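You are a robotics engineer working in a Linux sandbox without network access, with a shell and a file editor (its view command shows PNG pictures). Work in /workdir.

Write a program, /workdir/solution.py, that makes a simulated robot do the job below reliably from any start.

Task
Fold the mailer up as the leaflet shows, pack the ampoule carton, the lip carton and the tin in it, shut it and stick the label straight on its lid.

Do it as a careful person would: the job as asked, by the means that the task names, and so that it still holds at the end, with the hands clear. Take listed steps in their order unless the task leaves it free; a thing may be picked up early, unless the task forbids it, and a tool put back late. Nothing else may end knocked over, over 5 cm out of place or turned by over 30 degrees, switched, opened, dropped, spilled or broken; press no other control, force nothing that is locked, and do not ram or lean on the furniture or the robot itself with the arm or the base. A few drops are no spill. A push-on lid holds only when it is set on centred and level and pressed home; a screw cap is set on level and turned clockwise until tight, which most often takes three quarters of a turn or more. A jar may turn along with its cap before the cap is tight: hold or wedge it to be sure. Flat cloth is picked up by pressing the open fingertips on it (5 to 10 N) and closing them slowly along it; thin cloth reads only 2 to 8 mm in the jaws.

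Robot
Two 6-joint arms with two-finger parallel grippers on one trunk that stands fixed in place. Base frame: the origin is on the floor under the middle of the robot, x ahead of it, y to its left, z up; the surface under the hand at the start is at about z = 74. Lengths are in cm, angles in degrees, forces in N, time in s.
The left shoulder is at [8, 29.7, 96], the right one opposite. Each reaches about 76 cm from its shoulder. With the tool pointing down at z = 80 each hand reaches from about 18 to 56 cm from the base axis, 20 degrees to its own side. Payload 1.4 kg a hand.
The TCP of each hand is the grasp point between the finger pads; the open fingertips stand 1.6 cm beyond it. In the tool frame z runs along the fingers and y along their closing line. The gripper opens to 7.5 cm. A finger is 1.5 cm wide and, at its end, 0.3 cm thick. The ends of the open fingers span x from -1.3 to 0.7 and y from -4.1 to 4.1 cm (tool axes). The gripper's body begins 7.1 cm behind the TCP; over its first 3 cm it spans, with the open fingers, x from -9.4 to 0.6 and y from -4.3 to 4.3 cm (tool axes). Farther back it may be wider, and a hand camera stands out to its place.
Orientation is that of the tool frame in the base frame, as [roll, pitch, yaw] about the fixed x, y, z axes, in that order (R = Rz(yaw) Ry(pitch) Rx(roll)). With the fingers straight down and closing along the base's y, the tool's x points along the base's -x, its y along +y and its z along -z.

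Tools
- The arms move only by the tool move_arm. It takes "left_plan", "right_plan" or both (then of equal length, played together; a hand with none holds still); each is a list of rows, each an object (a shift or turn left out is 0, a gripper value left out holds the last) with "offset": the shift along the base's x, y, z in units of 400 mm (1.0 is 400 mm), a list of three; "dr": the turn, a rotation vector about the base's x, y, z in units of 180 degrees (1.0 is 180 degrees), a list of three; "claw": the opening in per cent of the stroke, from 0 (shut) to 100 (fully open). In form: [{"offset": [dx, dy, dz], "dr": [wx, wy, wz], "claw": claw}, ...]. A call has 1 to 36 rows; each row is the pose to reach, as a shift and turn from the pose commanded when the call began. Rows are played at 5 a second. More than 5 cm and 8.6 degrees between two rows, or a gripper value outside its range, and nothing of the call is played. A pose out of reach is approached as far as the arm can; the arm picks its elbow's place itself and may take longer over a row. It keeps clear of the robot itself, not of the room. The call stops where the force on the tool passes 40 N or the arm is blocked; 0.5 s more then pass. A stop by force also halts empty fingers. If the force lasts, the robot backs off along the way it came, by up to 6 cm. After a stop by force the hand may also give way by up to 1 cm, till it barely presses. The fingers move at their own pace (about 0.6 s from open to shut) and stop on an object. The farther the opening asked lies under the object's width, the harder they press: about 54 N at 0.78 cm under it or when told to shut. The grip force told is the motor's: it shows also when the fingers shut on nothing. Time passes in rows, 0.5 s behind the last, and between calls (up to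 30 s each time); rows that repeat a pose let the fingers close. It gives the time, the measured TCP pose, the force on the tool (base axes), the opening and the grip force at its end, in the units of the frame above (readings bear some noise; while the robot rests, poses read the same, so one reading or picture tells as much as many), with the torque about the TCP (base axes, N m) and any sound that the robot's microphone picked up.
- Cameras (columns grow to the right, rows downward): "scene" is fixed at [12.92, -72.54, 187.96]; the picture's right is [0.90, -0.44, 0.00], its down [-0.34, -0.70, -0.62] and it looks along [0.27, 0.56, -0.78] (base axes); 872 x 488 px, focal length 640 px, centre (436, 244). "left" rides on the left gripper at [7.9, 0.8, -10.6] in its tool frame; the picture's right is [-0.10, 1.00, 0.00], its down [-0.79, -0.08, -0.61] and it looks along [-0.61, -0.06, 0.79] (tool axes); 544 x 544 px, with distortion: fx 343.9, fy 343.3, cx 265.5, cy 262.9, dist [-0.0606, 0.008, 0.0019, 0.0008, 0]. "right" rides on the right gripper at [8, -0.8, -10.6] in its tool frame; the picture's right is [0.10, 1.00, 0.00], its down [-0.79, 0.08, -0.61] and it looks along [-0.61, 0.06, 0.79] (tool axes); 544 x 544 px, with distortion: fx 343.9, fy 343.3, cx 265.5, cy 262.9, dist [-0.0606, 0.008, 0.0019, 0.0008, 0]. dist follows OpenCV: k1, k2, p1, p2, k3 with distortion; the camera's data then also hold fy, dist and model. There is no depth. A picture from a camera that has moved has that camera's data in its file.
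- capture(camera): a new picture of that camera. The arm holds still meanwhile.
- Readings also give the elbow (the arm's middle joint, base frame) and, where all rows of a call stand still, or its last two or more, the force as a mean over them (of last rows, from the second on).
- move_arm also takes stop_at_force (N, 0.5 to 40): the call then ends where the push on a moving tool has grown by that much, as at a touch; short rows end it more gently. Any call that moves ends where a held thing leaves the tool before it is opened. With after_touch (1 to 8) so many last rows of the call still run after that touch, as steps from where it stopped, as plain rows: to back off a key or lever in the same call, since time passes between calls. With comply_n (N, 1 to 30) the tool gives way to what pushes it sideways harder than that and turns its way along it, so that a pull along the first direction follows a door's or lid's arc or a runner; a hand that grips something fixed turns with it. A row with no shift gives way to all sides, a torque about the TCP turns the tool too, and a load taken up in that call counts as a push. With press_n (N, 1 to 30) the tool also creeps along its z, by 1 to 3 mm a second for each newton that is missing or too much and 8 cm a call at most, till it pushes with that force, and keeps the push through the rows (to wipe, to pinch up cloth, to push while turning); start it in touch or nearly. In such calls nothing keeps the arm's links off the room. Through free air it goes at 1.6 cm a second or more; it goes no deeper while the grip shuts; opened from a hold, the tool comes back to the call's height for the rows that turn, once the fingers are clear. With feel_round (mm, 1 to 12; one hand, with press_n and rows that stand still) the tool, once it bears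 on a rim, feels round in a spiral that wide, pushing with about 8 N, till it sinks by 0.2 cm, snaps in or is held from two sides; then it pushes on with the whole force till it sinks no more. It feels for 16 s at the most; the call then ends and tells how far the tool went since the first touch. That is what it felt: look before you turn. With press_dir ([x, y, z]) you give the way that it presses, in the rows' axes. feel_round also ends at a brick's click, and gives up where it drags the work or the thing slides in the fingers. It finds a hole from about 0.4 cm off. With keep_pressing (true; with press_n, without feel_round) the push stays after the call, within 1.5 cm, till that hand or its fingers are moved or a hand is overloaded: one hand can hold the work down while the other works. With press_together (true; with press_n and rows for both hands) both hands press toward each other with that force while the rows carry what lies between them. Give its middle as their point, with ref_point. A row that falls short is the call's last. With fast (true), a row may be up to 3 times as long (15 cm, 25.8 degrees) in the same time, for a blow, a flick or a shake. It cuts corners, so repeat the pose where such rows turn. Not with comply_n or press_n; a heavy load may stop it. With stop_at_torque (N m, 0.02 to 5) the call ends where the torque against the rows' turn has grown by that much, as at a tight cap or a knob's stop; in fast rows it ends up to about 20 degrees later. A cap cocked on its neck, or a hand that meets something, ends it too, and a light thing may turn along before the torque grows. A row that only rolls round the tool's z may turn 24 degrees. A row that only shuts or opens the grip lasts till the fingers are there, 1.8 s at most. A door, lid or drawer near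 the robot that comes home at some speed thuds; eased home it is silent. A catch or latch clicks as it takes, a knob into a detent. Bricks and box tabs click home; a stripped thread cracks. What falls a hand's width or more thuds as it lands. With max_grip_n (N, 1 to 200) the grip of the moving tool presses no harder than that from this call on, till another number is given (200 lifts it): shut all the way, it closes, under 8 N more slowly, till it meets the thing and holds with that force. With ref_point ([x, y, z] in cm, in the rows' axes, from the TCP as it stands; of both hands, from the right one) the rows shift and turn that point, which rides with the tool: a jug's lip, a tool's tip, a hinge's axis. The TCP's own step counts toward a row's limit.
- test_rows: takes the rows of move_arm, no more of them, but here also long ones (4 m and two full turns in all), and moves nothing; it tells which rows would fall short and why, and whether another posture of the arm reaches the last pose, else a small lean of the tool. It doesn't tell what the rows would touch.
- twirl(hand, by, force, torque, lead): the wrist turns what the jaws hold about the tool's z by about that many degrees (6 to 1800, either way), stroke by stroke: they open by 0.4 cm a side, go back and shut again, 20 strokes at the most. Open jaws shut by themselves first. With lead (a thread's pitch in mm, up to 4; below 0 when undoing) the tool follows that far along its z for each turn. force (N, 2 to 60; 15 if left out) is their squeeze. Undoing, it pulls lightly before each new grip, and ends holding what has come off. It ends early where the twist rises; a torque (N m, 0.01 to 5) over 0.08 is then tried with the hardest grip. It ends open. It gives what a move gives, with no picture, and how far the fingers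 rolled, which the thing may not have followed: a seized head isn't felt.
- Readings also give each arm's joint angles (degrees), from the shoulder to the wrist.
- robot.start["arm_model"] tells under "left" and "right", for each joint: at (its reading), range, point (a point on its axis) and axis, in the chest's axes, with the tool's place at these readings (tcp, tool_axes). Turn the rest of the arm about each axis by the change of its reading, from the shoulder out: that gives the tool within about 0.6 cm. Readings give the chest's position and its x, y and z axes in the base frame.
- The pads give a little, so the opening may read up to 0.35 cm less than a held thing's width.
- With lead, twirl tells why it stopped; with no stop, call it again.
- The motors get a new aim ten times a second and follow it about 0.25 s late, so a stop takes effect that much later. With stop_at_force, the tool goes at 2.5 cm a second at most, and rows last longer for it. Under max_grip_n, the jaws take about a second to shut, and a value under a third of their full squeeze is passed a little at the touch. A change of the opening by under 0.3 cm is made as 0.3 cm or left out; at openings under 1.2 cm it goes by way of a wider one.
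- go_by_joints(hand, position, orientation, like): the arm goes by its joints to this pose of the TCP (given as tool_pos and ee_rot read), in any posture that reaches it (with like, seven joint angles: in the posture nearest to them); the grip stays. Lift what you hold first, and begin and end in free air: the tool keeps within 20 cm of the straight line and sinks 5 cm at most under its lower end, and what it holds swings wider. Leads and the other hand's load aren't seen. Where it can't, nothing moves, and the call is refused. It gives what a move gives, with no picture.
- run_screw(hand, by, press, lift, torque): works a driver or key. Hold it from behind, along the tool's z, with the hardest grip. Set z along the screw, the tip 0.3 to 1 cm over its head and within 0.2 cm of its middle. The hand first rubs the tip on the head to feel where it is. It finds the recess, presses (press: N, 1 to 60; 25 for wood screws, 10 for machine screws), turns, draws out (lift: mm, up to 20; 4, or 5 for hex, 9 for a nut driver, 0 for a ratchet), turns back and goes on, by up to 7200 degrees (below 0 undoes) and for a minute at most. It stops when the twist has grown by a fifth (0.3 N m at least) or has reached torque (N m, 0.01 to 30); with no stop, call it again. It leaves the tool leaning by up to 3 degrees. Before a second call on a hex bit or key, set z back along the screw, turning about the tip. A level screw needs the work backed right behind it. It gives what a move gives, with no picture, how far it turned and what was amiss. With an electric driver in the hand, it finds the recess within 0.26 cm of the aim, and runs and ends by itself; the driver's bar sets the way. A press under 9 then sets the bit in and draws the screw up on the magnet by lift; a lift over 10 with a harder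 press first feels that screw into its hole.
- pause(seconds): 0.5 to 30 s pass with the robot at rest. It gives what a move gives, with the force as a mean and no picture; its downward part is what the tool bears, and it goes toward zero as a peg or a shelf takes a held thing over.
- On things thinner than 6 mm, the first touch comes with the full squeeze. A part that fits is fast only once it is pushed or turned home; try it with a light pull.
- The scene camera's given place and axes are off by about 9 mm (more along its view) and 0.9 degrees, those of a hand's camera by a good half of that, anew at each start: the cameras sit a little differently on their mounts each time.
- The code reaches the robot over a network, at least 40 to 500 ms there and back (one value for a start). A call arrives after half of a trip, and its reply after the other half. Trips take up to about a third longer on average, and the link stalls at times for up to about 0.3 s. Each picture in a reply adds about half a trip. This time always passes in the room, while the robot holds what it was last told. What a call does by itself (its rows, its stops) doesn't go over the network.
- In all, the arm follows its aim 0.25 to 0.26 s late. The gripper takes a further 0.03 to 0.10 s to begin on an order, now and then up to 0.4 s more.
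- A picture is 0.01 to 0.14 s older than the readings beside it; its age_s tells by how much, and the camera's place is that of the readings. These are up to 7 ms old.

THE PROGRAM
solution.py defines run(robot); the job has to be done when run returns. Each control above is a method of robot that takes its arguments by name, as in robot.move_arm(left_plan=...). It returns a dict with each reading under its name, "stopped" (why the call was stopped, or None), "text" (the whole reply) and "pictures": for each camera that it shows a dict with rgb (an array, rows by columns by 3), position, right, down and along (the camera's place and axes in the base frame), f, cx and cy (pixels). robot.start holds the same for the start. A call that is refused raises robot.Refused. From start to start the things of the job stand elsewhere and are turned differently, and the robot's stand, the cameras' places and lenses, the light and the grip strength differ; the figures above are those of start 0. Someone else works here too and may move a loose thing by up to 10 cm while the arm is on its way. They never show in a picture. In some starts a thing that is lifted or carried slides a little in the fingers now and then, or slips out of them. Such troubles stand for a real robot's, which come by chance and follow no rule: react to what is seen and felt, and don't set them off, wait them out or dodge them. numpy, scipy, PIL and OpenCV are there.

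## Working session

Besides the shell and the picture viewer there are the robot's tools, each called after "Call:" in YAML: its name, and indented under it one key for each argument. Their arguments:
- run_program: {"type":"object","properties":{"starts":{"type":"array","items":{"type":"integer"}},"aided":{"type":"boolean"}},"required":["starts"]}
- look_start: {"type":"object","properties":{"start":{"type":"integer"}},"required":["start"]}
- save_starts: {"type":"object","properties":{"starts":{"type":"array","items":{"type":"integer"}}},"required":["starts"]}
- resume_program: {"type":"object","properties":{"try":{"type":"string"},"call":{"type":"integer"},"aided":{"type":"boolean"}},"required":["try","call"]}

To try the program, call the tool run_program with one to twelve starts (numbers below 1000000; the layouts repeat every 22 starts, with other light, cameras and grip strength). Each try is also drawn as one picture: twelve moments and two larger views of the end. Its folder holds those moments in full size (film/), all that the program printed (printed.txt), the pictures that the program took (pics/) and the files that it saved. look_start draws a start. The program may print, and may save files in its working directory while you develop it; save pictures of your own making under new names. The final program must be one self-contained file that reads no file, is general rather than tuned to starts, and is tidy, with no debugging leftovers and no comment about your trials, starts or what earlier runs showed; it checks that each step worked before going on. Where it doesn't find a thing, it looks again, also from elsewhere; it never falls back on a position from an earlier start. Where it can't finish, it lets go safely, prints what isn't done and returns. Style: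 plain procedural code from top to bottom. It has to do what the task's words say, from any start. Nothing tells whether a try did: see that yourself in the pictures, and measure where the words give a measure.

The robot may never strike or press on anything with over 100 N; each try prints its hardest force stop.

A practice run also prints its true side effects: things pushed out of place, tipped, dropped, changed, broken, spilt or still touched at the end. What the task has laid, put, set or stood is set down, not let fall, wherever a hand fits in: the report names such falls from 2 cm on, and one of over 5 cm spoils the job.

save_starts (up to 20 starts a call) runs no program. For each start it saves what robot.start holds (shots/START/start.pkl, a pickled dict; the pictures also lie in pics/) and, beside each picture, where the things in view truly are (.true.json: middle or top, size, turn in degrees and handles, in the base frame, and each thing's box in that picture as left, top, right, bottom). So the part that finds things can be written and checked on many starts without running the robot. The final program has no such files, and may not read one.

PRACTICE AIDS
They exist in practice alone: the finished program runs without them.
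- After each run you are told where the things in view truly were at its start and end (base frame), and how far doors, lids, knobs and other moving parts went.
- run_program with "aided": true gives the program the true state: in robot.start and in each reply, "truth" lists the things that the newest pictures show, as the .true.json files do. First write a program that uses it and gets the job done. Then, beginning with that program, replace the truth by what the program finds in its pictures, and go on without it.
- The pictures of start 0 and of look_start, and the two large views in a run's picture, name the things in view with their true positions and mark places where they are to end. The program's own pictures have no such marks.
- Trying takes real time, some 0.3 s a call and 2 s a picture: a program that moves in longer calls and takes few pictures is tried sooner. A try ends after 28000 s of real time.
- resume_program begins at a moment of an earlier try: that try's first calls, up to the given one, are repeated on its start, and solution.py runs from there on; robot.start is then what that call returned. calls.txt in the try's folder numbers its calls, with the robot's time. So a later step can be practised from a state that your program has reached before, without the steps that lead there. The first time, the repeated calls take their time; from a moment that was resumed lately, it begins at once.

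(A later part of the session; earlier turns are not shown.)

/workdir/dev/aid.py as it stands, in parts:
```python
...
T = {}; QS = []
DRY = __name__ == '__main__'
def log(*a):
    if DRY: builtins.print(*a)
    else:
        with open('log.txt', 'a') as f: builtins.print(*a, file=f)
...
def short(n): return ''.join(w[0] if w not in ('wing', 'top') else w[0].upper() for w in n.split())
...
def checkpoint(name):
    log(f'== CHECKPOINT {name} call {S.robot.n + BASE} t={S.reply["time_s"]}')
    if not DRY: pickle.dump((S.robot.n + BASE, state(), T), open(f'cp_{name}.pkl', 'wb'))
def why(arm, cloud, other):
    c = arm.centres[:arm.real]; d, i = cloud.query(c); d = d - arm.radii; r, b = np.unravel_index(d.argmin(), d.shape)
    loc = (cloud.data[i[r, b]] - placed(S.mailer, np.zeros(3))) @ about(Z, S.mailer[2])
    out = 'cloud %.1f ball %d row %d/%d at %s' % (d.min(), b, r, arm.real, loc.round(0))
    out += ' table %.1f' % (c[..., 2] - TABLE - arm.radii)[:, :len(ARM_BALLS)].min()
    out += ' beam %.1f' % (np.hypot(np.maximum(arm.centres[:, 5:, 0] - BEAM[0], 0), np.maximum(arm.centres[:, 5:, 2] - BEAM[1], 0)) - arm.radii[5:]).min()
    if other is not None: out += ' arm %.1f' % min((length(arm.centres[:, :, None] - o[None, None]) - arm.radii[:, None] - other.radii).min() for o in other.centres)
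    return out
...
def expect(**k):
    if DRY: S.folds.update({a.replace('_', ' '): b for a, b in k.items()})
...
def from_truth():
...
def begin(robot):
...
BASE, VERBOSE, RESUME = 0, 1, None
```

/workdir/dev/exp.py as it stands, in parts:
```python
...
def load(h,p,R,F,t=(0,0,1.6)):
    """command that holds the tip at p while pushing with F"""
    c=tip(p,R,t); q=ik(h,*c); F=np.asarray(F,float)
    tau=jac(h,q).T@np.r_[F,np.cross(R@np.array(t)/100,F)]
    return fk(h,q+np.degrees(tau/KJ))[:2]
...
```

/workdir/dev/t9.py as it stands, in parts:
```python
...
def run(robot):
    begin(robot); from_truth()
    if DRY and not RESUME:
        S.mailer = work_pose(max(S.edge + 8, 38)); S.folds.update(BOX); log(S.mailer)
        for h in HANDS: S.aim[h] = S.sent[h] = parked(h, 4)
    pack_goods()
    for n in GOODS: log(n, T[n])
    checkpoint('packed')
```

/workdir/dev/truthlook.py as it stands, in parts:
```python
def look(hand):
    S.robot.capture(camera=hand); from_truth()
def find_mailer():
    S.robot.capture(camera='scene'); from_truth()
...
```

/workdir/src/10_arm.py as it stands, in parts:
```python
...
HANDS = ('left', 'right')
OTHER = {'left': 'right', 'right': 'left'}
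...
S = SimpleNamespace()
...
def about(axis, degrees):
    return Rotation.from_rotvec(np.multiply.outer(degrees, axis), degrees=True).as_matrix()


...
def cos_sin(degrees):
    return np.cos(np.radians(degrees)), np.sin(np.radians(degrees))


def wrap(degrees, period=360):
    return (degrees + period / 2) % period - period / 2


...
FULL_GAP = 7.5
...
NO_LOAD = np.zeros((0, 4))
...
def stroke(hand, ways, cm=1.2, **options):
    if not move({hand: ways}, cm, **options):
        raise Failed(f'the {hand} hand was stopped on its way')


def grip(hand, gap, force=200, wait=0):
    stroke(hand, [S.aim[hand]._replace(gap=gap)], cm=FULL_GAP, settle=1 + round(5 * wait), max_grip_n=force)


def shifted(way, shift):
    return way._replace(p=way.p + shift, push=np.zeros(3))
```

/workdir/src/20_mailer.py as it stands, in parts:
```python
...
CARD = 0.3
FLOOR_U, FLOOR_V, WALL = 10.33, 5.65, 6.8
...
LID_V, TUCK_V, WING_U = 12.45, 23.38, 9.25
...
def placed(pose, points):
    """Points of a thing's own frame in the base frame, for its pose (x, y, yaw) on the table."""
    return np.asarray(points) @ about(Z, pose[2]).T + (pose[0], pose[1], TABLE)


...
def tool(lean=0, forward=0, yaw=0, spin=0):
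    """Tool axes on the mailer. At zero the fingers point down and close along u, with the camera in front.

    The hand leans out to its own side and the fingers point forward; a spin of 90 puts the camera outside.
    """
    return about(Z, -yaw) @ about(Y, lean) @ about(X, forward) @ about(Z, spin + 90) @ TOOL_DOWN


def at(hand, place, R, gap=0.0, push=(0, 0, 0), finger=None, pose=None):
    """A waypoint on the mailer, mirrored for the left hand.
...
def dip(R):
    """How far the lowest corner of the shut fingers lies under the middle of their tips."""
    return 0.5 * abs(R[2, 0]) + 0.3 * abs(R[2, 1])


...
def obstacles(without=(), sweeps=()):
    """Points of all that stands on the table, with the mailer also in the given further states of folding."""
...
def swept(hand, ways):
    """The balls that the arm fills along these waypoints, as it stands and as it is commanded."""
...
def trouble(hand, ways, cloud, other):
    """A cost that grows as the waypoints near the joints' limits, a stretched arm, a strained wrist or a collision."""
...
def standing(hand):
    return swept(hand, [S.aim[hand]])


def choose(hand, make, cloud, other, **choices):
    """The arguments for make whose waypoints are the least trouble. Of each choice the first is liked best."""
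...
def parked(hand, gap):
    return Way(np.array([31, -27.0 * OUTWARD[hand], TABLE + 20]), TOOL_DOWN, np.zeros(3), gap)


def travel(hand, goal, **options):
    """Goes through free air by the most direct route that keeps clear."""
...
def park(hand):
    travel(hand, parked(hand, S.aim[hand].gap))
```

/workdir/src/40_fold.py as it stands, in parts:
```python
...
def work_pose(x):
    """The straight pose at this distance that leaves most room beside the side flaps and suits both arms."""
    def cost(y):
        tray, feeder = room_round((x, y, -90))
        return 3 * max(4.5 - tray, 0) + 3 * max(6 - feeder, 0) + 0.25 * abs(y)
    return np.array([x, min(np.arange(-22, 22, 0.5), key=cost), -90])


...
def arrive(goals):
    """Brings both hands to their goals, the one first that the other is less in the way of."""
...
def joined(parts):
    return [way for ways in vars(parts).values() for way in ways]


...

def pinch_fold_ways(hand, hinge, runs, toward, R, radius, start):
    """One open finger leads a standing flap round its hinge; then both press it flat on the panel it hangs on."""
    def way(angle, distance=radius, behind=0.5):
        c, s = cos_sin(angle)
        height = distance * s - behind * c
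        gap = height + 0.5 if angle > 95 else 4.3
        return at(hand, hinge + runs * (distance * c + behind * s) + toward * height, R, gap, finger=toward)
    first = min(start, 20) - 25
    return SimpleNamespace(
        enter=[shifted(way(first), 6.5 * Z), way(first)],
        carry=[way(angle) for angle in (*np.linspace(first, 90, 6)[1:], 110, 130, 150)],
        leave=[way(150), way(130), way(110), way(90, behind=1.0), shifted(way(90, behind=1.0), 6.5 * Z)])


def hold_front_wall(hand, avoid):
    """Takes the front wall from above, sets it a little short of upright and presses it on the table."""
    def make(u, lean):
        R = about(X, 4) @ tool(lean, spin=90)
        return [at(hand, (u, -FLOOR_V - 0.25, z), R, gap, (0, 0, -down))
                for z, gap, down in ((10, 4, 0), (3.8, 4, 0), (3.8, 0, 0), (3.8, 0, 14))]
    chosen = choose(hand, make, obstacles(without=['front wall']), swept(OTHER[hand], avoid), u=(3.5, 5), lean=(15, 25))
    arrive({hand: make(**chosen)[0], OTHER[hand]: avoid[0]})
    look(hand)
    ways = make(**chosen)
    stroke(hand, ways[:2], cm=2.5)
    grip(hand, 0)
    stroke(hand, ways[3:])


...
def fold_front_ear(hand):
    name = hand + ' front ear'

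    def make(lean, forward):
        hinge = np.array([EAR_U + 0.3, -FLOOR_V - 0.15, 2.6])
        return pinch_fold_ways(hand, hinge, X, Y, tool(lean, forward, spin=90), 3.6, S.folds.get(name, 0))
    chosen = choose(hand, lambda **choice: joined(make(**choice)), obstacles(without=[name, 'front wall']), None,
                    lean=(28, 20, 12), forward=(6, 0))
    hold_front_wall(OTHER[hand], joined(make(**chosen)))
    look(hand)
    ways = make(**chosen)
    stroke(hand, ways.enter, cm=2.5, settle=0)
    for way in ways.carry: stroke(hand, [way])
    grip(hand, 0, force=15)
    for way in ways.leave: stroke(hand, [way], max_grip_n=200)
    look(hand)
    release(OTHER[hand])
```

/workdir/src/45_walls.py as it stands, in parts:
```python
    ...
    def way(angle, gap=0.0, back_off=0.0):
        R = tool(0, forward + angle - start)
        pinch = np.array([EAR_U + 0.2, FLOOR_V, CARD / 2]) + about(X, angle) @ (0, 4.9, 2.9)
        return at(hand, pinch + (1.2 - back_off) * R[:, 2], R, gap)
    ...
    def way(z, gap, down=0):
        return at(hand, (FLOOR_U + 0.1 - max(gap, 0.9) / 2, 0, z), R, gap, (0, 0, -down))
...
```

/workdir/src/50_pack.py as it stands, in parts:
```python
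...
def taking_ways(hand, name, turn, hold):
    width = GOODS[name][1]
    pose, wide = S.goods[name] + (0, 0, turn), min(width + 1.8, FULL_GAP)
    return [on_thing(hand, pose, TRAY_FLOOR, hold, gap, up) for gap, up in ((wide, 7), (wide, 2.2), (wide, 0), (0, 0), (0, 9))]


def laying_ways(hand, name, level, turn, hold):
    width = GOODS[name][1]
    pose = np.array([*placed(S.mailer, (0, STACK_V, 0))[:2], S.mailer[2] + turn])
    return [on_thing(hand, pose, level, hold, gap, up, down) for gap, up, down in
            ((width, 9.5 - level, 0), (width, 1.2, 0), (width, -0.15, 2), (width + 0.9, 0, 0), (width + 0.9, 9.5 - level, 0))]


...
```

```bash
cd /workdir && cat > dev/p1.py <<'E'
BOX = {'front wall': 89, 'back wall': 89, **{f'{h} {n}': a for h in HANDS for n, a in (('front ear', 90), ('back ear', 90), ('outer wall', 90), ('wall top', 84), ('inner wall', 96))}}
def run(robot):
    begin(robot); from_truth()
    S.mailer = work_pose(max(S.edge + 8, 38)); S.folds.update(BOX); log(S.mailer)
    for h in HANDS: S.aim[h] = S.sent[h] = parked(h, 4)
    cloud, other = obstacles(without=['tray']), standing('right'); hand = 'left'; name = 'ampoule carton'
    for lean in (-10, 15, 25, 35, 45):
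        for w in (taking_ways(hand, name, 0, (lean, 0, 0)), laying_ways(hand, name, 0.3, 0, (lean, 0, 0))):
            arm = swept(hand, w); log(lean, '%.1f' % trouble(hand, w, cloud, other), arm.q.min(0).round(), arm.q.max(0).round(), why(arm, cloud, None))
E
dev/mk dev/p1.py -d 0 21
```

```text
--- start 0
[ 38.   0. -90.]
-10 1099.1 [ -8.  79. -76. 168.  91.  -6.] [ -8.  87. -65. 187.  91.  -6.] cloud 17.5 ball 3 row 3/9 at [-15.   6.  15.] table 17.9 beam 13.3
-10 86.8 [ 49.  63.  41.  67.  96. -41.] [ 49.  68.  52.  84.  97. -41.] cloud -2.0 ball 16 row 4/8 at [13.  6. 16.] table 7.5 beam 17.6
15 1008.4 [-9. 69. 14. 52. 88. -7.] [-9. 75. 42. 77. 88. -7.] cloud 20.8 ball 3 row 8/9 at [-15.   6.  15.] table 8.9 beam 26.5
15 89.9 [ 42.  38.  81.  34.  79. -47.] [ 42.  48.  89.  50.  79. -47.] cloud -2.2 ball 16 row 5/8 at [ 5.  6. 23.] table 8.7 beam 17.5
25 0.0 [-10.  51.  62.  28.  87.  -7.] [-10.  58.  70.  43.  87.  -7.] cloud 20.9 ball 35 row 7/9 at [-15.   6.  15.] table 6.9 beam 27.8
25 91.3 [ 39.  32.  92.  22.  71. -48.] [ 39.  43.  99.  39.  71. -48.] cloud -2.2 ball 16 row 5/8 at [ 1.  6. 23.] table 6.6 beam 17.5
35 0.0 [-10.  41.  82.   7.  85.  -7.] [-10.  51.  88.  22.  85.  -7.] cloud 20.3 ball 11 row 3/9 at [-15.   6.  15.] table 4.5 beam 26.6
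35 94.4 [ 35.  28. 101.  11.  62. -49.] [ 35.  40. 108.  29.  63. -49.] cloud -2.3 ball 16 row 5/8 at [-2.  6. 23.] table 4.3 beam 17.4
45 0.0 [-11.  35.  98. -13.  84.  -6.] [-11.  47. 101.   2.  84.  -6.] cloud 18.8 ball 11 row 3/9 at [-15.   6.  15.] table 2.0 beam 24.4
45 93.0 [ 32.  26. 110.  -1.  53. -49.] [ 32.  40. 115.  17.  54. -49.] cloud -2.3 ball 16 row 2/8 at [-6.  6. 20.] table 1.7 beam 16.3
dry ok 0.0 s 0 calls 0 looks
--- start 21
[ 43.4   0.  -90. ]
-10 1145.4 [  -8.   79. -123.  215.   91.   -5.] [  -8.   87. -113.  233.   91.   -5.] cloud 20.0 ball 3 row 3/9 at [-15.   6.  15.] table 17.3 beam 1.3
-10 1025.3 [ 45.  77.  -3.  92.  96. -45.] [ 45.  87.   8. 113.  97. -45.] cloud -0.4 ball 16 row 3/8 at [12.  6. 16.] table 10.1 beam 16.9
15 1047.2 [ -8.  76. -25.  93.  88.  -6.] [ -8.  85. -13. 114.  88.  -6.] cloud 18.8 ball 40 row 3/9 at [-15.   6.  15.] table 18.7 beam 22.9
15 98.2 [ 38.  49.  62.  43.  78. -51.] [ 38.  57.  72.  59.  78. -51.] cloud -2.4 ball 18 row 3/8 at [ 4.  6. 23.] table 8.7 beam 22.9
25 1010.8 [-9. 72. 11. 43. 87. -6.] [-9. 76. 38. 68. 87. -6.] cloud 20.9 ball 35 row 7/9 at [-15.   6.  15.] table 6.9 beam 26.2
25 87.5 [ 35.  42.  75.  32.  70. -53.] [ 35.  51.  83.  48.  70. -53.] cloud -2.1 ball 18 row 3/8 at [-0.  6. 23.] table 6.6 beam 22.9
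35 0.0 [-9. 53. 60. 17. 86. -6.] [-9. 61. 67. 32. 86. -6.] cloud 20.3 ball 11 row 3/9 at [-15.   6.  15.] table 4.5 beam 28.6
35 94.3 [ 31.  38.  85.  21.  61. -53.] [ 31.  48.  92.  37.  61. -53.] cloud -2.3 ball 18 row 3/8 at [-4.  6. 23.] table 4.3 beam 22.6
45 0.0 [-10.  45.  80.  -4.  85.  -5.] [-10.  55.  84.  10.  85.  -5.] cloud 18.9 ball 11 row 3/9 at [-15.   6.  15.] table 2.0 beam 27.4
45 84.2 [ 28.  35.  94.   9.  51. -53.] [ 28.  47. 100.  26.  52. -53.] cloud -2.0 ball 17 row 5/8 at [-6.  6. 24.] table 1.7 beam 21.6
dry ok 0.0 s 0 calls 0 looks
```

```bash
cd /workdir && cat > src/50_pack.py <<'E'


# ---------------------------------------------------------------- packing

# Length, width and height, in the order of packing.
GOODS = {'ampoule carton': (11.5, 5.2, 1.6), 'lip carton': (8.5, 4.6, 1.6), 'tin': (5.6, 5.6, 1.7)}
TRAY_FLOOR = 0.4
STACK_V = 1.0


def on_thing(hand, pose, bottom, hold, tilt, gap, up=0.0, down=0.0):
    """A waypoint with the fingers across a thing's width. The hold is the hand's lean and its place along the thing."""
    R = about(X, tilt) @ tool(hold[0], spin=90)
    place = (hold[1], -0.6 * up * np.tan(np.radians(tilt)), bottom + 0.3 + dip(R) + 2.4 * abs(R[2, 1]) + up)
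    return at(hand, place, R, gap, (0, 0, -down), pose=pose)


def taking_ways(hand, name, hold, turn, tilt):
    wide = min(GOODS[name][1] + 1.8, FULL_GAP)
    return [on_thing(hand, S.goods[name] + (0, 0, turn), TRAY_FLOOR, hold, tilt, gap, up)
            for gap, up in ((wide, 7), (wide, 2.2), (wide, 0), (0, 0), (0, 9))]


def laying_ways(hand, name, level, hold, turn, tilt):
    width = GOODS[name][1]
    pose = np.array([*placed(S.mailer, (0, STACK_V, 0))[:2], S.mailer[2] + turn])
    return [on_thing(hand, pose, level, hold, tilt, gap, up, down) for gap, up, down in
            ((width, 9.5 - level, 0), (width, 1.2, 0), (width, -0.15, 2), (width + 0.8, 0, 0), (width + 0.8, 9.5 - level, 0))]


def plan_packing(hand, name, level):
    """The hold, and the turn and tilt for taking and for laying, that are the least trouble."""
    long, wide = GOODS[name][:2]
    turns = range(0, 360, 30) if long == wide else (0, 180)
    turns_in_box = (0, -10, 10, 180, 170, 190) if long > 2 * FLOOR_V - 1 else (90, 270, 0, 180)
    cloud, other = obstacles(without=['tray']), standing(OTHER[hand])
    options = []
    for hold in product((25, 35, 45, 15, 0), {0, 0.33 * (long - wide)}):
        take = min((trouble(hand, taking_ways(hand, name, hold, turn, tilt), cloud, other) + 0.6 * abs(tilt), turn, tilt)
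                   for turn, tilt in product(turns, (0, 7, -7)))
        lay = min((trouble(hand, laying_ways(hand, name, level, hold, turn, tilt), cloud, other)
                   + 0.2 * abs(tilt) + 0.1 * abs(wrap(turn, 90)), turn, tilt) for turn, tilt in product(turns_in_box, (0, 6, -6, 12, -12)))
        options.append((take[0] + lay[0] + 0.5 * hold[1] + 0.02 * abs(hold[0] - 25), hold, take[1:], lay[1:]))
    log(name, min(options))
    return min(options)[1:]


def pack(name, level):
    hand = 'left'
    long, wide = GOODS[name][:2]
    hold, take, lay = plan_packing(hand, name, level)
    travel(hand, taking_ways(hand, name, hold, *take)[0])
    look(hand)
    ways = taking_ways(hand, name, hold, *take)
    stroke(hand, ways[:2], cm=2.5, settle=0)
    stroke(hand, ways[2:3], cm=0.8)
    grip(hand, 0, force=18, wait=0.6)
    stroke(hand, ways[4:], cm=2, carrying=True)
    local = np.outer(np.linspace(-1, 1, 3) * (long - wide) / 2 - hold[1], about(Y, hold[0])[:, 0])
    S.load[hand] = np.c_[local, np.full(3, wide / 2)]
    travel(hand, laying_ways(hand, name, level, hold, *lay)[0]._replace(gap=0), carrying=True)
    S.load[hand] = NO_LOAD
    look(hand)
    ways = laying_ways(hand, name, level, hold, *lay)
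    stroke(hand, [way._replace(gap=0) for way in ways[:2]], cm=2, carrying=True)
    stroke(hand, [ways[2]._replace(gap=0)], cm=0.5, settle=2)
    grip(hand, ways[3].gap)
    stroke(hand, ways[3:], cm=2)
    look(hand)


def pack_goods():
    level = CARD
    for name, size in GOODS.items():
        pack(name, level)
        level += size[2]
E
sed -i 's/    for n in GOODS: log(n, T\[n\])/    for n in GOODS: DRY or log(n, T[n]["centre"], T[n]["yaw"], T[n]["tilt"])/' dev/t9.py
time dev/mk dev/t9.py -d 0 1 3 6 11 16 21
```

```text
--- start 0
[ 38.   0. -90.]
ampoule carton (np.float64(5.0483522955914335), (25, 0), (0, 0), (0, 12))
lip carton (0.2, (35, 0), (180, 0), (90, 0))
tin (0.2, (35, 0), (30, 0), (90, 0))
dry ok 78.0 s 40 calls 9 looks
--- start 1
[ 38.  -7. -90.]
ampoule carton (np.float64(4.957101223951948), (25, 0), (0, 0), (0, 12))
lip carton (0.2, (35, 0), (0, 0), (90, 0))
tin (0.2, (35, 0), (0, 0), (90, 0))
dry ok 76.2 s 39 calls 9 looks
--- start 3
[ 38.   -3.5 -90. ]
ampoule carton (np.float64(5.261600687841079), (15, 0), (180, 0), (0, 12))
lip carton (0.2, (35, 0), (0, 0), (90, 0))
tin (0.2, (35, 0), (0, 0), (90, 0))
dry ok 76.2 s 40 calls 9 looks
--- start 6
[ 43.2 -18.5 -90. ]
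ampoule carton (np.float64(6.245393493726007), (35, 2.079), (0, 0), (0, 12))
lip carton (np.float64(3.0068864839805296), (35, 0), (0, 0), (0, 12))
tin (np.float64(4.723640642927401), (35, 0), (0, 0), (0, 12))
dry ok 78.0 s 40 calls 9 looks
--- start 11
[ 38.  -7. -90.]
ampoule carton (np.float64(4.957101223951948), (25, 0), (180, 0), (0, 12))
lip carton (0.2, (35, 0), (180, 0), (90, 0))
tin (0.2, (35, 0), (150, 0), (90, 0))
dry ok 77.2 s 39 calls 9 looks
--- start 16
[ 38.   -1.5 -90. ]
ampoule carton (np.float64(4.957101223951911), (25, 0), (180, 0), (0, 12))
lip carton (np.float64(1.3320353964659233), (35, 0), (0, 0), (90, 0))
tin (0.2, (35, 0), (0, 0), (90, 0))
dry ok 79.8 s 40 calls 9 looks
--- start 21
[ 43.4   0.  -90. ]
ampoule carton (np.float64(7.567987209200374), (35, 0), (0, 0), (10, 12))
lip carton (0.2, (35, 0), (180, 0), (90, 0))
tin (0.2, (35, 0), (30, 0), (90, 0))
dry ok 78.2 s 40 calls 9 looks
real	0m16.302s
user	0m17.193s
sys	0m0.264s
```

```bash
cd /workdir && python3 - <<'E'
s=open('src/40_fold.py').read()
old=s[s.index("def pinch_fold_ways"):s.index("def hold_front_wall")]
new='''def pinch_fold_ways(hand, hinge, runs, toward, R, radius, start, force=0.0, room=0.5):
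    """One open finger leads a standing flap round its hinge; then both press it flat on the panel it hangs on."""
    def way(angle, push=0.0, behind=0.5):
        c, s = cos_sin(angle)
        height = radius * s - behind * c
        gap = height + room if angle > 95 else radius + room + 0.2
        return at(hand, hinge + runs * (radius * c + behind * s) + toward * height, R, gap, push * (toward * c - runs * s), toward)

    def off(near):
        return shifted(near, -6.5 * near.R[:, 2])
    first = min(start, 20) - 25
    return SimpleNamespace(
        enter=[off(way(first)), way(first)],
        carry=[way(angle, force * (angle > start + 10)) for angle in (*np.linspace(first, 90, 6)[1:], 110, 130)],
        shut=[way(150, force), at(hand, hinge - 0.85 * radius * runs + 0.15 * toward, R)],
        leave=[way(150), way(130), way(110), way(90, behind=1.0), off(way(90, behind=1.0))])


'''
s=s.replace(old,new)
s=s.replace('''    for way in ways.carry: stroke(hand, [way])
    grip(hand, 0, force=15)
    for way in ways.leave: stroke(hand, [way], max_grip_n=200)
''','''    stroke(hand, ways.carry + ways.shut[:1])
    grip(hand, 0, force=15)
    stroke(hand, ways.leave, max_grip_n=200)
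''')
open('src/40_fold.py','w').write(s)
E
cat > src/55_lid.py <<'E'


# ---------------------------------------------------------------- the lid

LID_HINGE = np.array([0, FLOOR_V + 0.1, WALL + CARD / 2])
LID = TUCK_V - LID_V


def on_lid(hand, angle, place, R, gap=0.0, push=(0, 0, 0), finger=None):
    """A waypoint that is given for the upright lid and has turned forward with it by this angle."""
    turn = about(X, angle)
    return at(hand, LID_HINGE + turn @ place, turn @ R, gap, turn @ push, None if finger is None else turn @ finger)


def hold_lid(hand, avoid):
    """Takes the upright lid from the side, across its flat wing."""
    def make(lean, s):
        R = tool(lean, spin=90)
        return [on_lid(hand, 0, (7.2, 0, s) - back * R[:, 2], R, gap) for back, gap in ((9.5, 4.5), (0, 4.5), (0, 0))]
    chosen = choose(hand, make, obstacles(without=['lid', hand + ' wing']), swept(OTHER[hand], avoid), lean=(68, 60, 76), s=(6, 5))
    arrive({hand: make(**chosen)[0], OTHER[hand]: avoid[0]})
    look(hand)
    stroke(hand, make(**chosen)[:2], cm=2.5)
    grip(hand, 0)


def let_lid_go(hand):
    grip(hand, 3.5)
    stroke(hand, [shifted(S.aim[hand], -9.5 * S.aim[hand].R[:, 2])], cm=2.5, settle=0)


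def fold_tuck_flap(hand):
    def make(lean, u):
        return pinch_fold_ways(hand, LID_HINGE + (u, 0, LID), Z, -Y, tool(lean, spin=90), 4.6, S.folds.get('tuck flap', 0), 3.5, 1.3)
    chosen = choose(hand, lambda **choice: joined(make(**choice)), obstacles(without=['tuck flap', 'lid']), None, lean=(25, 35, 15), u=(3, 5))
    hold_lid(OTHER[hand], joined(make(**chosen)))
    look(hand)
    ways = make(**chosen)
    stroke(hand, ways.enter, cm=2.5, settle=0)
    for way in ways.carry: stroke(hand, [way])
    let_lid_go(OTHER[hand])
    stroke(hand, ways.shut, settle=15)
    for way in ways.leave: stroke(hand, [way])
    expect(tuck_flap=100)
    look(hand)


def wing_ways(hand):
    def make(lean, s):
        return pinch_fold_ways(hand, LID_HINGE + (WING_U + 0.2, 0, s), X, -Y, tool(lean, spin=90), 4.2, S.folds.get(hand + ' wing', 0), 2.2, 1.3)
    chosen = choose(hand, lambda **choice: joined(make(**choice)), obstacles(without=[hand + ' wing', 'lid']), None, lean=(80, 72, 86), s=(5.5, 4.8))
    return lambda: make(**chosen)


def fold_wing(hand, make):
    travel(hand, make().enter[0])
    look(hand)
    ways = make()
    stroke(hand, ways.enter, cm=2.5, settle=0)
    for way in ways.carry + ways.shut: stroke(hand, [way])
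    expect(**{hand + ' wing': 172})
    return ways.leave


def fold_wings():
    right, left = wing_ways('right'), wing_ways('left')
    hold_lid('left', joined(right()))
    leave = {'right': fold_wing('right', right)}
    let_lid_go('left')
    leave['left'] = fold_wing('left', left)
    for hand in HANDS:
        stroke(hand, leave[hand])
        expect(**{hand + ' wing': 98})
        look(hand)


def shutting_ways(hand, lean, u):
    """The open fingers sit over the lid's front corner and carry it down; one then presses the lid home."""
    R = tool(lean, spin=90)

    def astride(angle, up=0.0, behind=0.0, radial=0.0, force=0.0):
        return on_lid(hand, angle, (u, CARD / 2 + behind, LID - 1.4 + up), R, 4.6 + behind, (0, -force, -radial), Y)

    def on_top(angle, forward, force, up=0.0):
        return on_lid(hand, angle, (u, CARD / 2 + dip(R) + up, LID - 2), about(X, forward - angle) @ R, 7.4, (0, -force, 0), Y)
    return SimpleNamespace(
        enter=[astride(0, 7, 1.5), astride(0, 0.6, 1.5), astride(0, 0.3)],
        carry=[astride(angle, radial=2, force=1.5) for angle in (5, 15, 25, 35, 45, 52, 58, 63, 68)],
        press=[on_top(70, 50, 2), on_top(76, 35, 3), on_top(83, 25, 4), on_top(90, 20, 6), on_top(90, 20, 14), on_top(90, 20, 22)],
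        leave=[on_top(90, 20, 0), on_top(90, 20, 0, 8)])


def shut_lid(hand):
    chosen = choose(hand, lambda **choice: joined(shutting_ways(hand, **choice)),
                    obstacles(without=['lid', 'tuck flap', 'left wing', 'right wing']), standing(OTHER[hand]), lean=(20, 30, 10, 40), u=(2, 0, 4))
    travel(hand, shutting_ways(hand, **chosen).enter[0])
    look(hand)
    ways = shutting_ways(hand, **chosen)
    stroke(hand, ways.enter, cm=2)
    for way in ways.carry + ways.press + ways.leave: stroke(hand, [way])
    expect(lid=90, tuck_flap=90)
    look(hand)
E
cat > dev/t9.py <<'E'
BOX = {'front wall': 89, 'back wall': 89, **{f'{h} {n}': a for h in HANDS for n, a in (('front ear', 90), ('back ear', 90), ('outer wall', 90), ('wall top', 84), ('inner wall', 96))}}
def angles(r):
    d = {t['name'].replace('mailer ', ''): t for t in r.get('truth') or []}
    m = d.get('mailer')
    return (f"{m['centre'][0]},{m['centre'][1]},{m['yaw']:.0f} t{m.get('tilt')} " if m else '') + ' '.join(short(n) + ':%.0f' % t['now'] for n, t in sorted(d.items()) if 'now' in t and ('lid' in n or 'tuck' in n))
def run(robot):
    begin(robot); from_truth()
    if DRY and not RESUME:
        S.mailer = work_pose(max(S.edge + 8, 38)); S.folds.update(BOX); log(S.mailer)
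        for h in HANDS: S.aim[h] = S.sent[h] = parked(h, 4)
    if BASE < 280:
        pack_goods()
        for n in GOODS: DRY or log(n, T[n]["centre"], T[n]["yaw"], T[n]["tilt"])
        checkpoint('packed')
    fold_tuck_flap('right'); checkpoint('tuck')
    fold_wings(); checkpoint('wings')
    park('left'); shut_lid('right'); park('right'); find_mailer(); checkpoint('shut')
E
dev/mk dev/t9.py -d 0 1 21;  dev/mk dev/t9.py -r runs/052_start1/cp_box.pkl
```

```text
--- start 0
[ 38.   0. -90.]
ampoule carton (np.float64(5.0483522955914335), (25, 0), (0, 0), (0, 12))
lip carton (0.2, (35, 0), (180, 0), (90, 0))
tin (0.2, (35, 0), (30, 0), (90, 0))/workdir/solution.py", line 957, in fold_tuck_flap
    chosen = choose(hand, lambda **choice: joined(make(**choice)), obstacles(without=['tuck flap', 'lid']), None, lean=(25, 35, 15), u=(3, 5))
  File "/workdir/solution.py", line 1086, in choose
    t = time.time(); c = _choose(hand, make, cloud, other, **choices); ways = make(**c); arm = swept(hand, ways)
                         ~~~~~~~^^^^^^^^^^^^^^^^^^^^^^^^^^^^^^^^^^^^^
  File "/workdir/solution.py", line 444, in choose
    raise Failed(f'the {hand} hand finds no posture for its work')
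Failed: the right hand finds no posture for its work

--- start 1
[ 38.  -7. -90.]
ampoule carton (np.float64(4.957101223951948), (25, 0), (0, 0), (0, 12))
lip carton (0.2, (35, 0), (0, 0), (90, 0))
tin (0.2, (35, 0), (0, 0), (90, 0))/workdir/solution.py", line 957, in fold_tuck_flap
    chosen = choose(hand, lambda **choice: joined(make(**choice)), obstacles(without=['tuck flap', 'lid']), None, lean=(25, 35, 15), u=(3, 5))
  File "/workdir/solution.py", line 1086, in choose
    t = time.time(); c = _choose(hand, make, cloud, other, **choices); ways = make(**c); arm = swept(hand, ways)
                         ~~~~~~~^^^^^^^^^^^^^^^^^^^^^^^^^^^^^^^^^^^^^
  File "/workdir/solution.py", line 444, in choose
    raise Failed(f'the {hand} hand finds no posture for its work')
Failed: the right hand finds no posture for its work

--- start 21
[ 43.4   0.  -90. ]
ampoule carton (np.float64(7.567987209200374), (35, 0), (0, 0), (10, 12))
lip carton (0.2, (35, 0), (180, 0), (90, 0))
tin (0.2, (35, 0), (30, 0), (90, 0))/workdir/solution.py", line 957, in fold_tuck_flap
    chosen = choose(hand, lambda **choice: joined(make(**choice)), obstacles(without=['tuck flap', 'lid']), None, lean=(25, 35, 15), u=(3, 5))
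  File "/workdir/solution.py", line 1086, in choose
    t = time.time(); c = _choose(hand, make, cloud, other, **choices); ways = make(**c); arm = swept(hand, ways)
                         ~~~~~~~^^^^^^^^^^^^^^^^^^^^^^^^^^^^^^^^^^^^^
  File "/workdir/solution.py", line 444, in choose
    raise Failed(f'the {hand} hand finds no posture for its work')
Failed: the right hand finds no posture for its work
```

```bash
cd /workdir && cat > dev/p1.py <<'E'
BOX = {'front wall': 89, 'back wall': 89, **{f'{h} {n}': a for h in HANDS for n, a in (('front ear', 90), ('back ear', 90), ('outer wall', 90), ('wall top', 84), ('inner wall', 96))}}
def run(robot):
    begin(robot); from_truth()
    S.folds.update(BOX)
    for h in HANDS: S.aim[h] = S.sent[h] = parked(h, 4)
    hand = 'right'
    for x, y in ((38, -7), (38, 0), (43, 0), (33, -7)):
      S.mailer = np.array([x, y, -90.])
      cloud = obstacles(without=['tuck flap', 'lid'])
      for lean, fwd in ((25, 0), (45, 0), (60, 0), (45, 15), (25, 20)):
        w = joined(pinch_fold_ways(hand, LID_HINGE + (4, 0, LID), Z, -Y, tool(lean, fwd, spin=90), 4.6, 0, 3.5, 1.3))
        arm = swept(hand, w); log(x, y, lean, fwd, '%.1f' % trouble(hand, w, cloud, None), arm.q.min(0).round(), arm.q.max(0).round())
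E
dev/mk dev/p1.py -d 1
```

```text
--- start 1
38 -7 25 0 1024.4 [ 16.  23.   7.  49.  66. -72.] [ 23.  53.  89. 112.  69. -65.]
38 -7 45 0 9.1 [  6.  18.  49.  39.  45. -81.] [ 14.  39. 100.  87.  49. -70.]
38 -7 60 0 27.8 [ -0.  20.  60.  32.  30. -91.] [  9.  38. 106.  83.  34. -73.]
38 -7 45 15 1.7 [  7.  -1.  86.  14.  50. -67.] [ 16.  19. 120.  53.  56. -57.]
38 -7 25 20 0.0 [ 20.  -1.  79.  22.  75. -62.] [ 27.  20. 114.  59.  80. -55.]
38 0 25 0 1032.1 [ 24.  29.  -6.  50.  67. -63.] [ 32.  61.  80. 120.  71. -56.]
38 0 45 0 3.5 [ 15.  19.  48.  32.  47. -69.] [ 24.  39.  97.  78.  52. -58.]
38 0 60 0 26.3 [  9.  17.  68.  16.  31. -73.] [ 19.  34. 108.  64.  38. -56.]
38 0 45 15 1.7 [ 18.   1.  85.   9.  55. -55.] [ 27.  23. 115.  45.  63. -46.]
38 0 25 20 0.0 [ 30.   6.  70.  23.  80. -53.] [ 37.  27. 105.  59.  85. -47.]
43 0 25 0 1063.3 [ 22.  43. -38.  59.  66. -66.] [ 28.  63.  60. 151.  70. -59.]
43 0 45 0 1023.6 [ 14.  31.  -2.  40.  47. -71.] [ 22.  64.  80. 109.  51. -61.]
43 0 60 0 28.1 [  8.  29.  37.  25.  31. -74.] [ 17.  51.  92.  78.  37. -59.]
43 0 45 15 1.7 [ 16.  12.  68.  14.  54. -57.] [ 24.  34. 103.  51.  61. -49.]
43 0 25 20 0.4 [ 27.  16.  51.  27.  78. -56.] [ 33.  40.  92.  66.  83. -50.]
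33 -7 25 0 1000.2 [ 18.  12.  53.  44.  66. -70.] [ 26.  31. 103.  88.  69. -62.]
33 -7 45 0 2.8 [  7.   7.  72.  33.  45. -80.] [ 16.  24. 114.  78.  50. -67.]
33 -7 60 0 26.3 [ -0.   9.  80.  25.  30. -91.] [ 10.  25. 120.  76.  34. -71.]
33 -7 45 15 1.7 [  8. -12.  99.  11.  50. -65.] [ 19.   8. 132.  50.  58. -54.]
33 -7 25 20 0.0 [ 23. -11.  91.  21.  77. -59.] [ 32.  10. 125.  56.  82. -51.]
dry ok 0.0 s 0 calls 0 looks
```

```bash
cd /workdir && python3 - <<'E'
s=open('src/55_lid.py').read()
s=s.replace("obstacles(without=['tuck flap', 'lid']), None, lean=(25, 35, 15), u=(3, 5))","obstacles(without=['tuck flap', 'lid', hand + ' wing']), None,\n                    lean=(45, 52, 60), u=(4, 5))")
old=s[s.index("    R = tool(lean, spin=90)\n\n    def astride"):s.index("def shut_lid")]
new='''    R = tool(lean, spin=90)

    def astride(angle, up=0.0, behind=0.0, radial=0.0, force=0.0):
        return on_lid(hand, angle, (u, CARD / 2 + behind, LID - 1.6 + dip(R) + up), R, 4.6 + behind, (0, -force, -radial), Y)

    def on_top(angle, forward, share, force, up=0.0):
        R = about(X, forward - angle) @ tool(12 + share * (lean - 12), spin=90)
        return on_lid(hand, angle, (u, CARD / 2 + 0.2 + up, LID - 2), R, 7.4, (0, -force, 0), Y)
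    return SimpleNamespace(
        enter=[astride(0, 4, 1.5), astride(0, 0.6, 1.5), astride(0, 0.3)],
        carry=[astride(angle, radial=2, force=1.5) for angle in (5, 15, 25, 35, 45, 52, 58, 63, 68)],
        press=[on_top(70, 50, 0.7, 2), on_top(76, 35, 0.3, 3), on_top(83, 25, 0, 4), on_top(90, 20, 0, 6),
               on_top(90, 20, 0, 14), on_top(90, 20, 0, 22)],
        leave=[on_top(90, 20, 0, 0), on_top(90, 20, 0, 0, 8)])


'''
s=s.replace(old,new).replace("lean=(20, 30, 10, 40), u=(2, 0, 4))","lean=(30, 40, 50), u=(2, 4))")
open('src/55_lid.py','w').write(s)
E
dev/mk dev/t9.py -d 0 1 21 -v | grep -v "carton\|^tin";  dev/mk dev/t9.py -r runs/052_start1/cp_box.pkl
```

```text
--- start 0
[ 38.   0. -90.]
  choose fold_tuck_flap r {'lean': 52, 'u': 4} cost 0.0 margin 17 q3 58 strain 6 room 6.9 (0.0s) 
  choose hold_lid l {'lean': 68, 's': 5} cost 0.0 margin 20 q3 98 strain 0 room 2.0 (0.0s) 
  choose wing_ways r {'lean': 72, 's': 5.5} cost 50.6 margin 7 q3 74 strain 3 room -1.0 (0.0s) cloud -1.0 ball 35 row 3/18 at [29. 10.  8.] table 6.2 beam 21.5
  choose wing_ways l {'lean': 72, 's': 4.8} cost 1.6 margin 7 q3 75 strain 3 room 1.2 (0.0s) 
  choose hold_lid l {'lean': 68, 's': 5} cost 0.0 margin 20 q3 98 strain 0 room 1.6 (0.0s) 
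  choose shut_lid r {'lean': 30, 'u': 2} cost 96.9 margin 8 q3 71 strain 12 room -2.4 (0.0s) cloud 0.2 ball 43 row 10/25 at [ 2. -6.  7.] table 7.7 beam -2.4 arm 15.4
dry ok 205.6 s 122 calls 20 looks
--- start 1
[ 38.  -7. -90.]
  choose fold_tuck_flap r {'lean': 60, 'u': 4} cost 1.5 margin 5 q3 60 strain 6 room 6.8 (0.0s) 
  choose hold_lid l {'lean': 68, 's': 5} cost 0.0 margin 22 q3 107 strain 0 room 2.0 (0.0s) orkdir/solution.py", line 974, in wing_ways
    chosen = choose(hand, lambda **choice: joined(make(**choice)), obstacles(without=[hand + ' wing', 'lid']), None, lean=(80, 72, 86), s=(5.5, 4.8))
  File "/workdir/solution.py", line 1089, in choose
    t = time.time(); c = _choose(hand, make, cloud, other, **choices); ways = make(**c); arm = swept(hand, ways)
                         ~~~~~~~^^^^^^^^^^^^^^^^^^^^^^^^^^^^^^^^^^^^^
  File "/workdir/solution.py", line 444, in choose
    raise Failed(f'the {hand} hand finds no posture for its work')
Failed: the right hand finds no posture for its work

--- start 21
[ 43.4   0.  -90. ]
  choose fold_tuck_flap r {'lean': 60, 'u': 4} cost 2.3 margin 8 q3 32 strain 6 room 6.8 (0.0s) 
  choose hold_lid l {'lean': 68, 's': 5} cost 0.0 margin 20 q3 80 strain 0 room 2.0 (0.0s) orkdir/solution.py", line 974, in wing_ways
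    chosen = choose(hand, lambda **choice: joined(make(**choice)), obstacles(without=[hand + ' wing', 'lid']), None, lean=(80, 72, 86), s=(5.5, 4.8))
  File "/workdir/solution.py", line 1089, in choose
    t = time.time(); c = _choose(hand, make, cloud, other, **choices); ways = make(**c); arm = swept(hand, ways)
                         ~~~~~~~^^^^^^^^^^^^^^^^^^^^^^^^^^^^^^^^^^^^^
  File "/workdir/solution.py", line 444, in choose
    raise Failed(f'the {hand} hand finds no posture for its work')
Failed: the right hand finds no posture for its work
```

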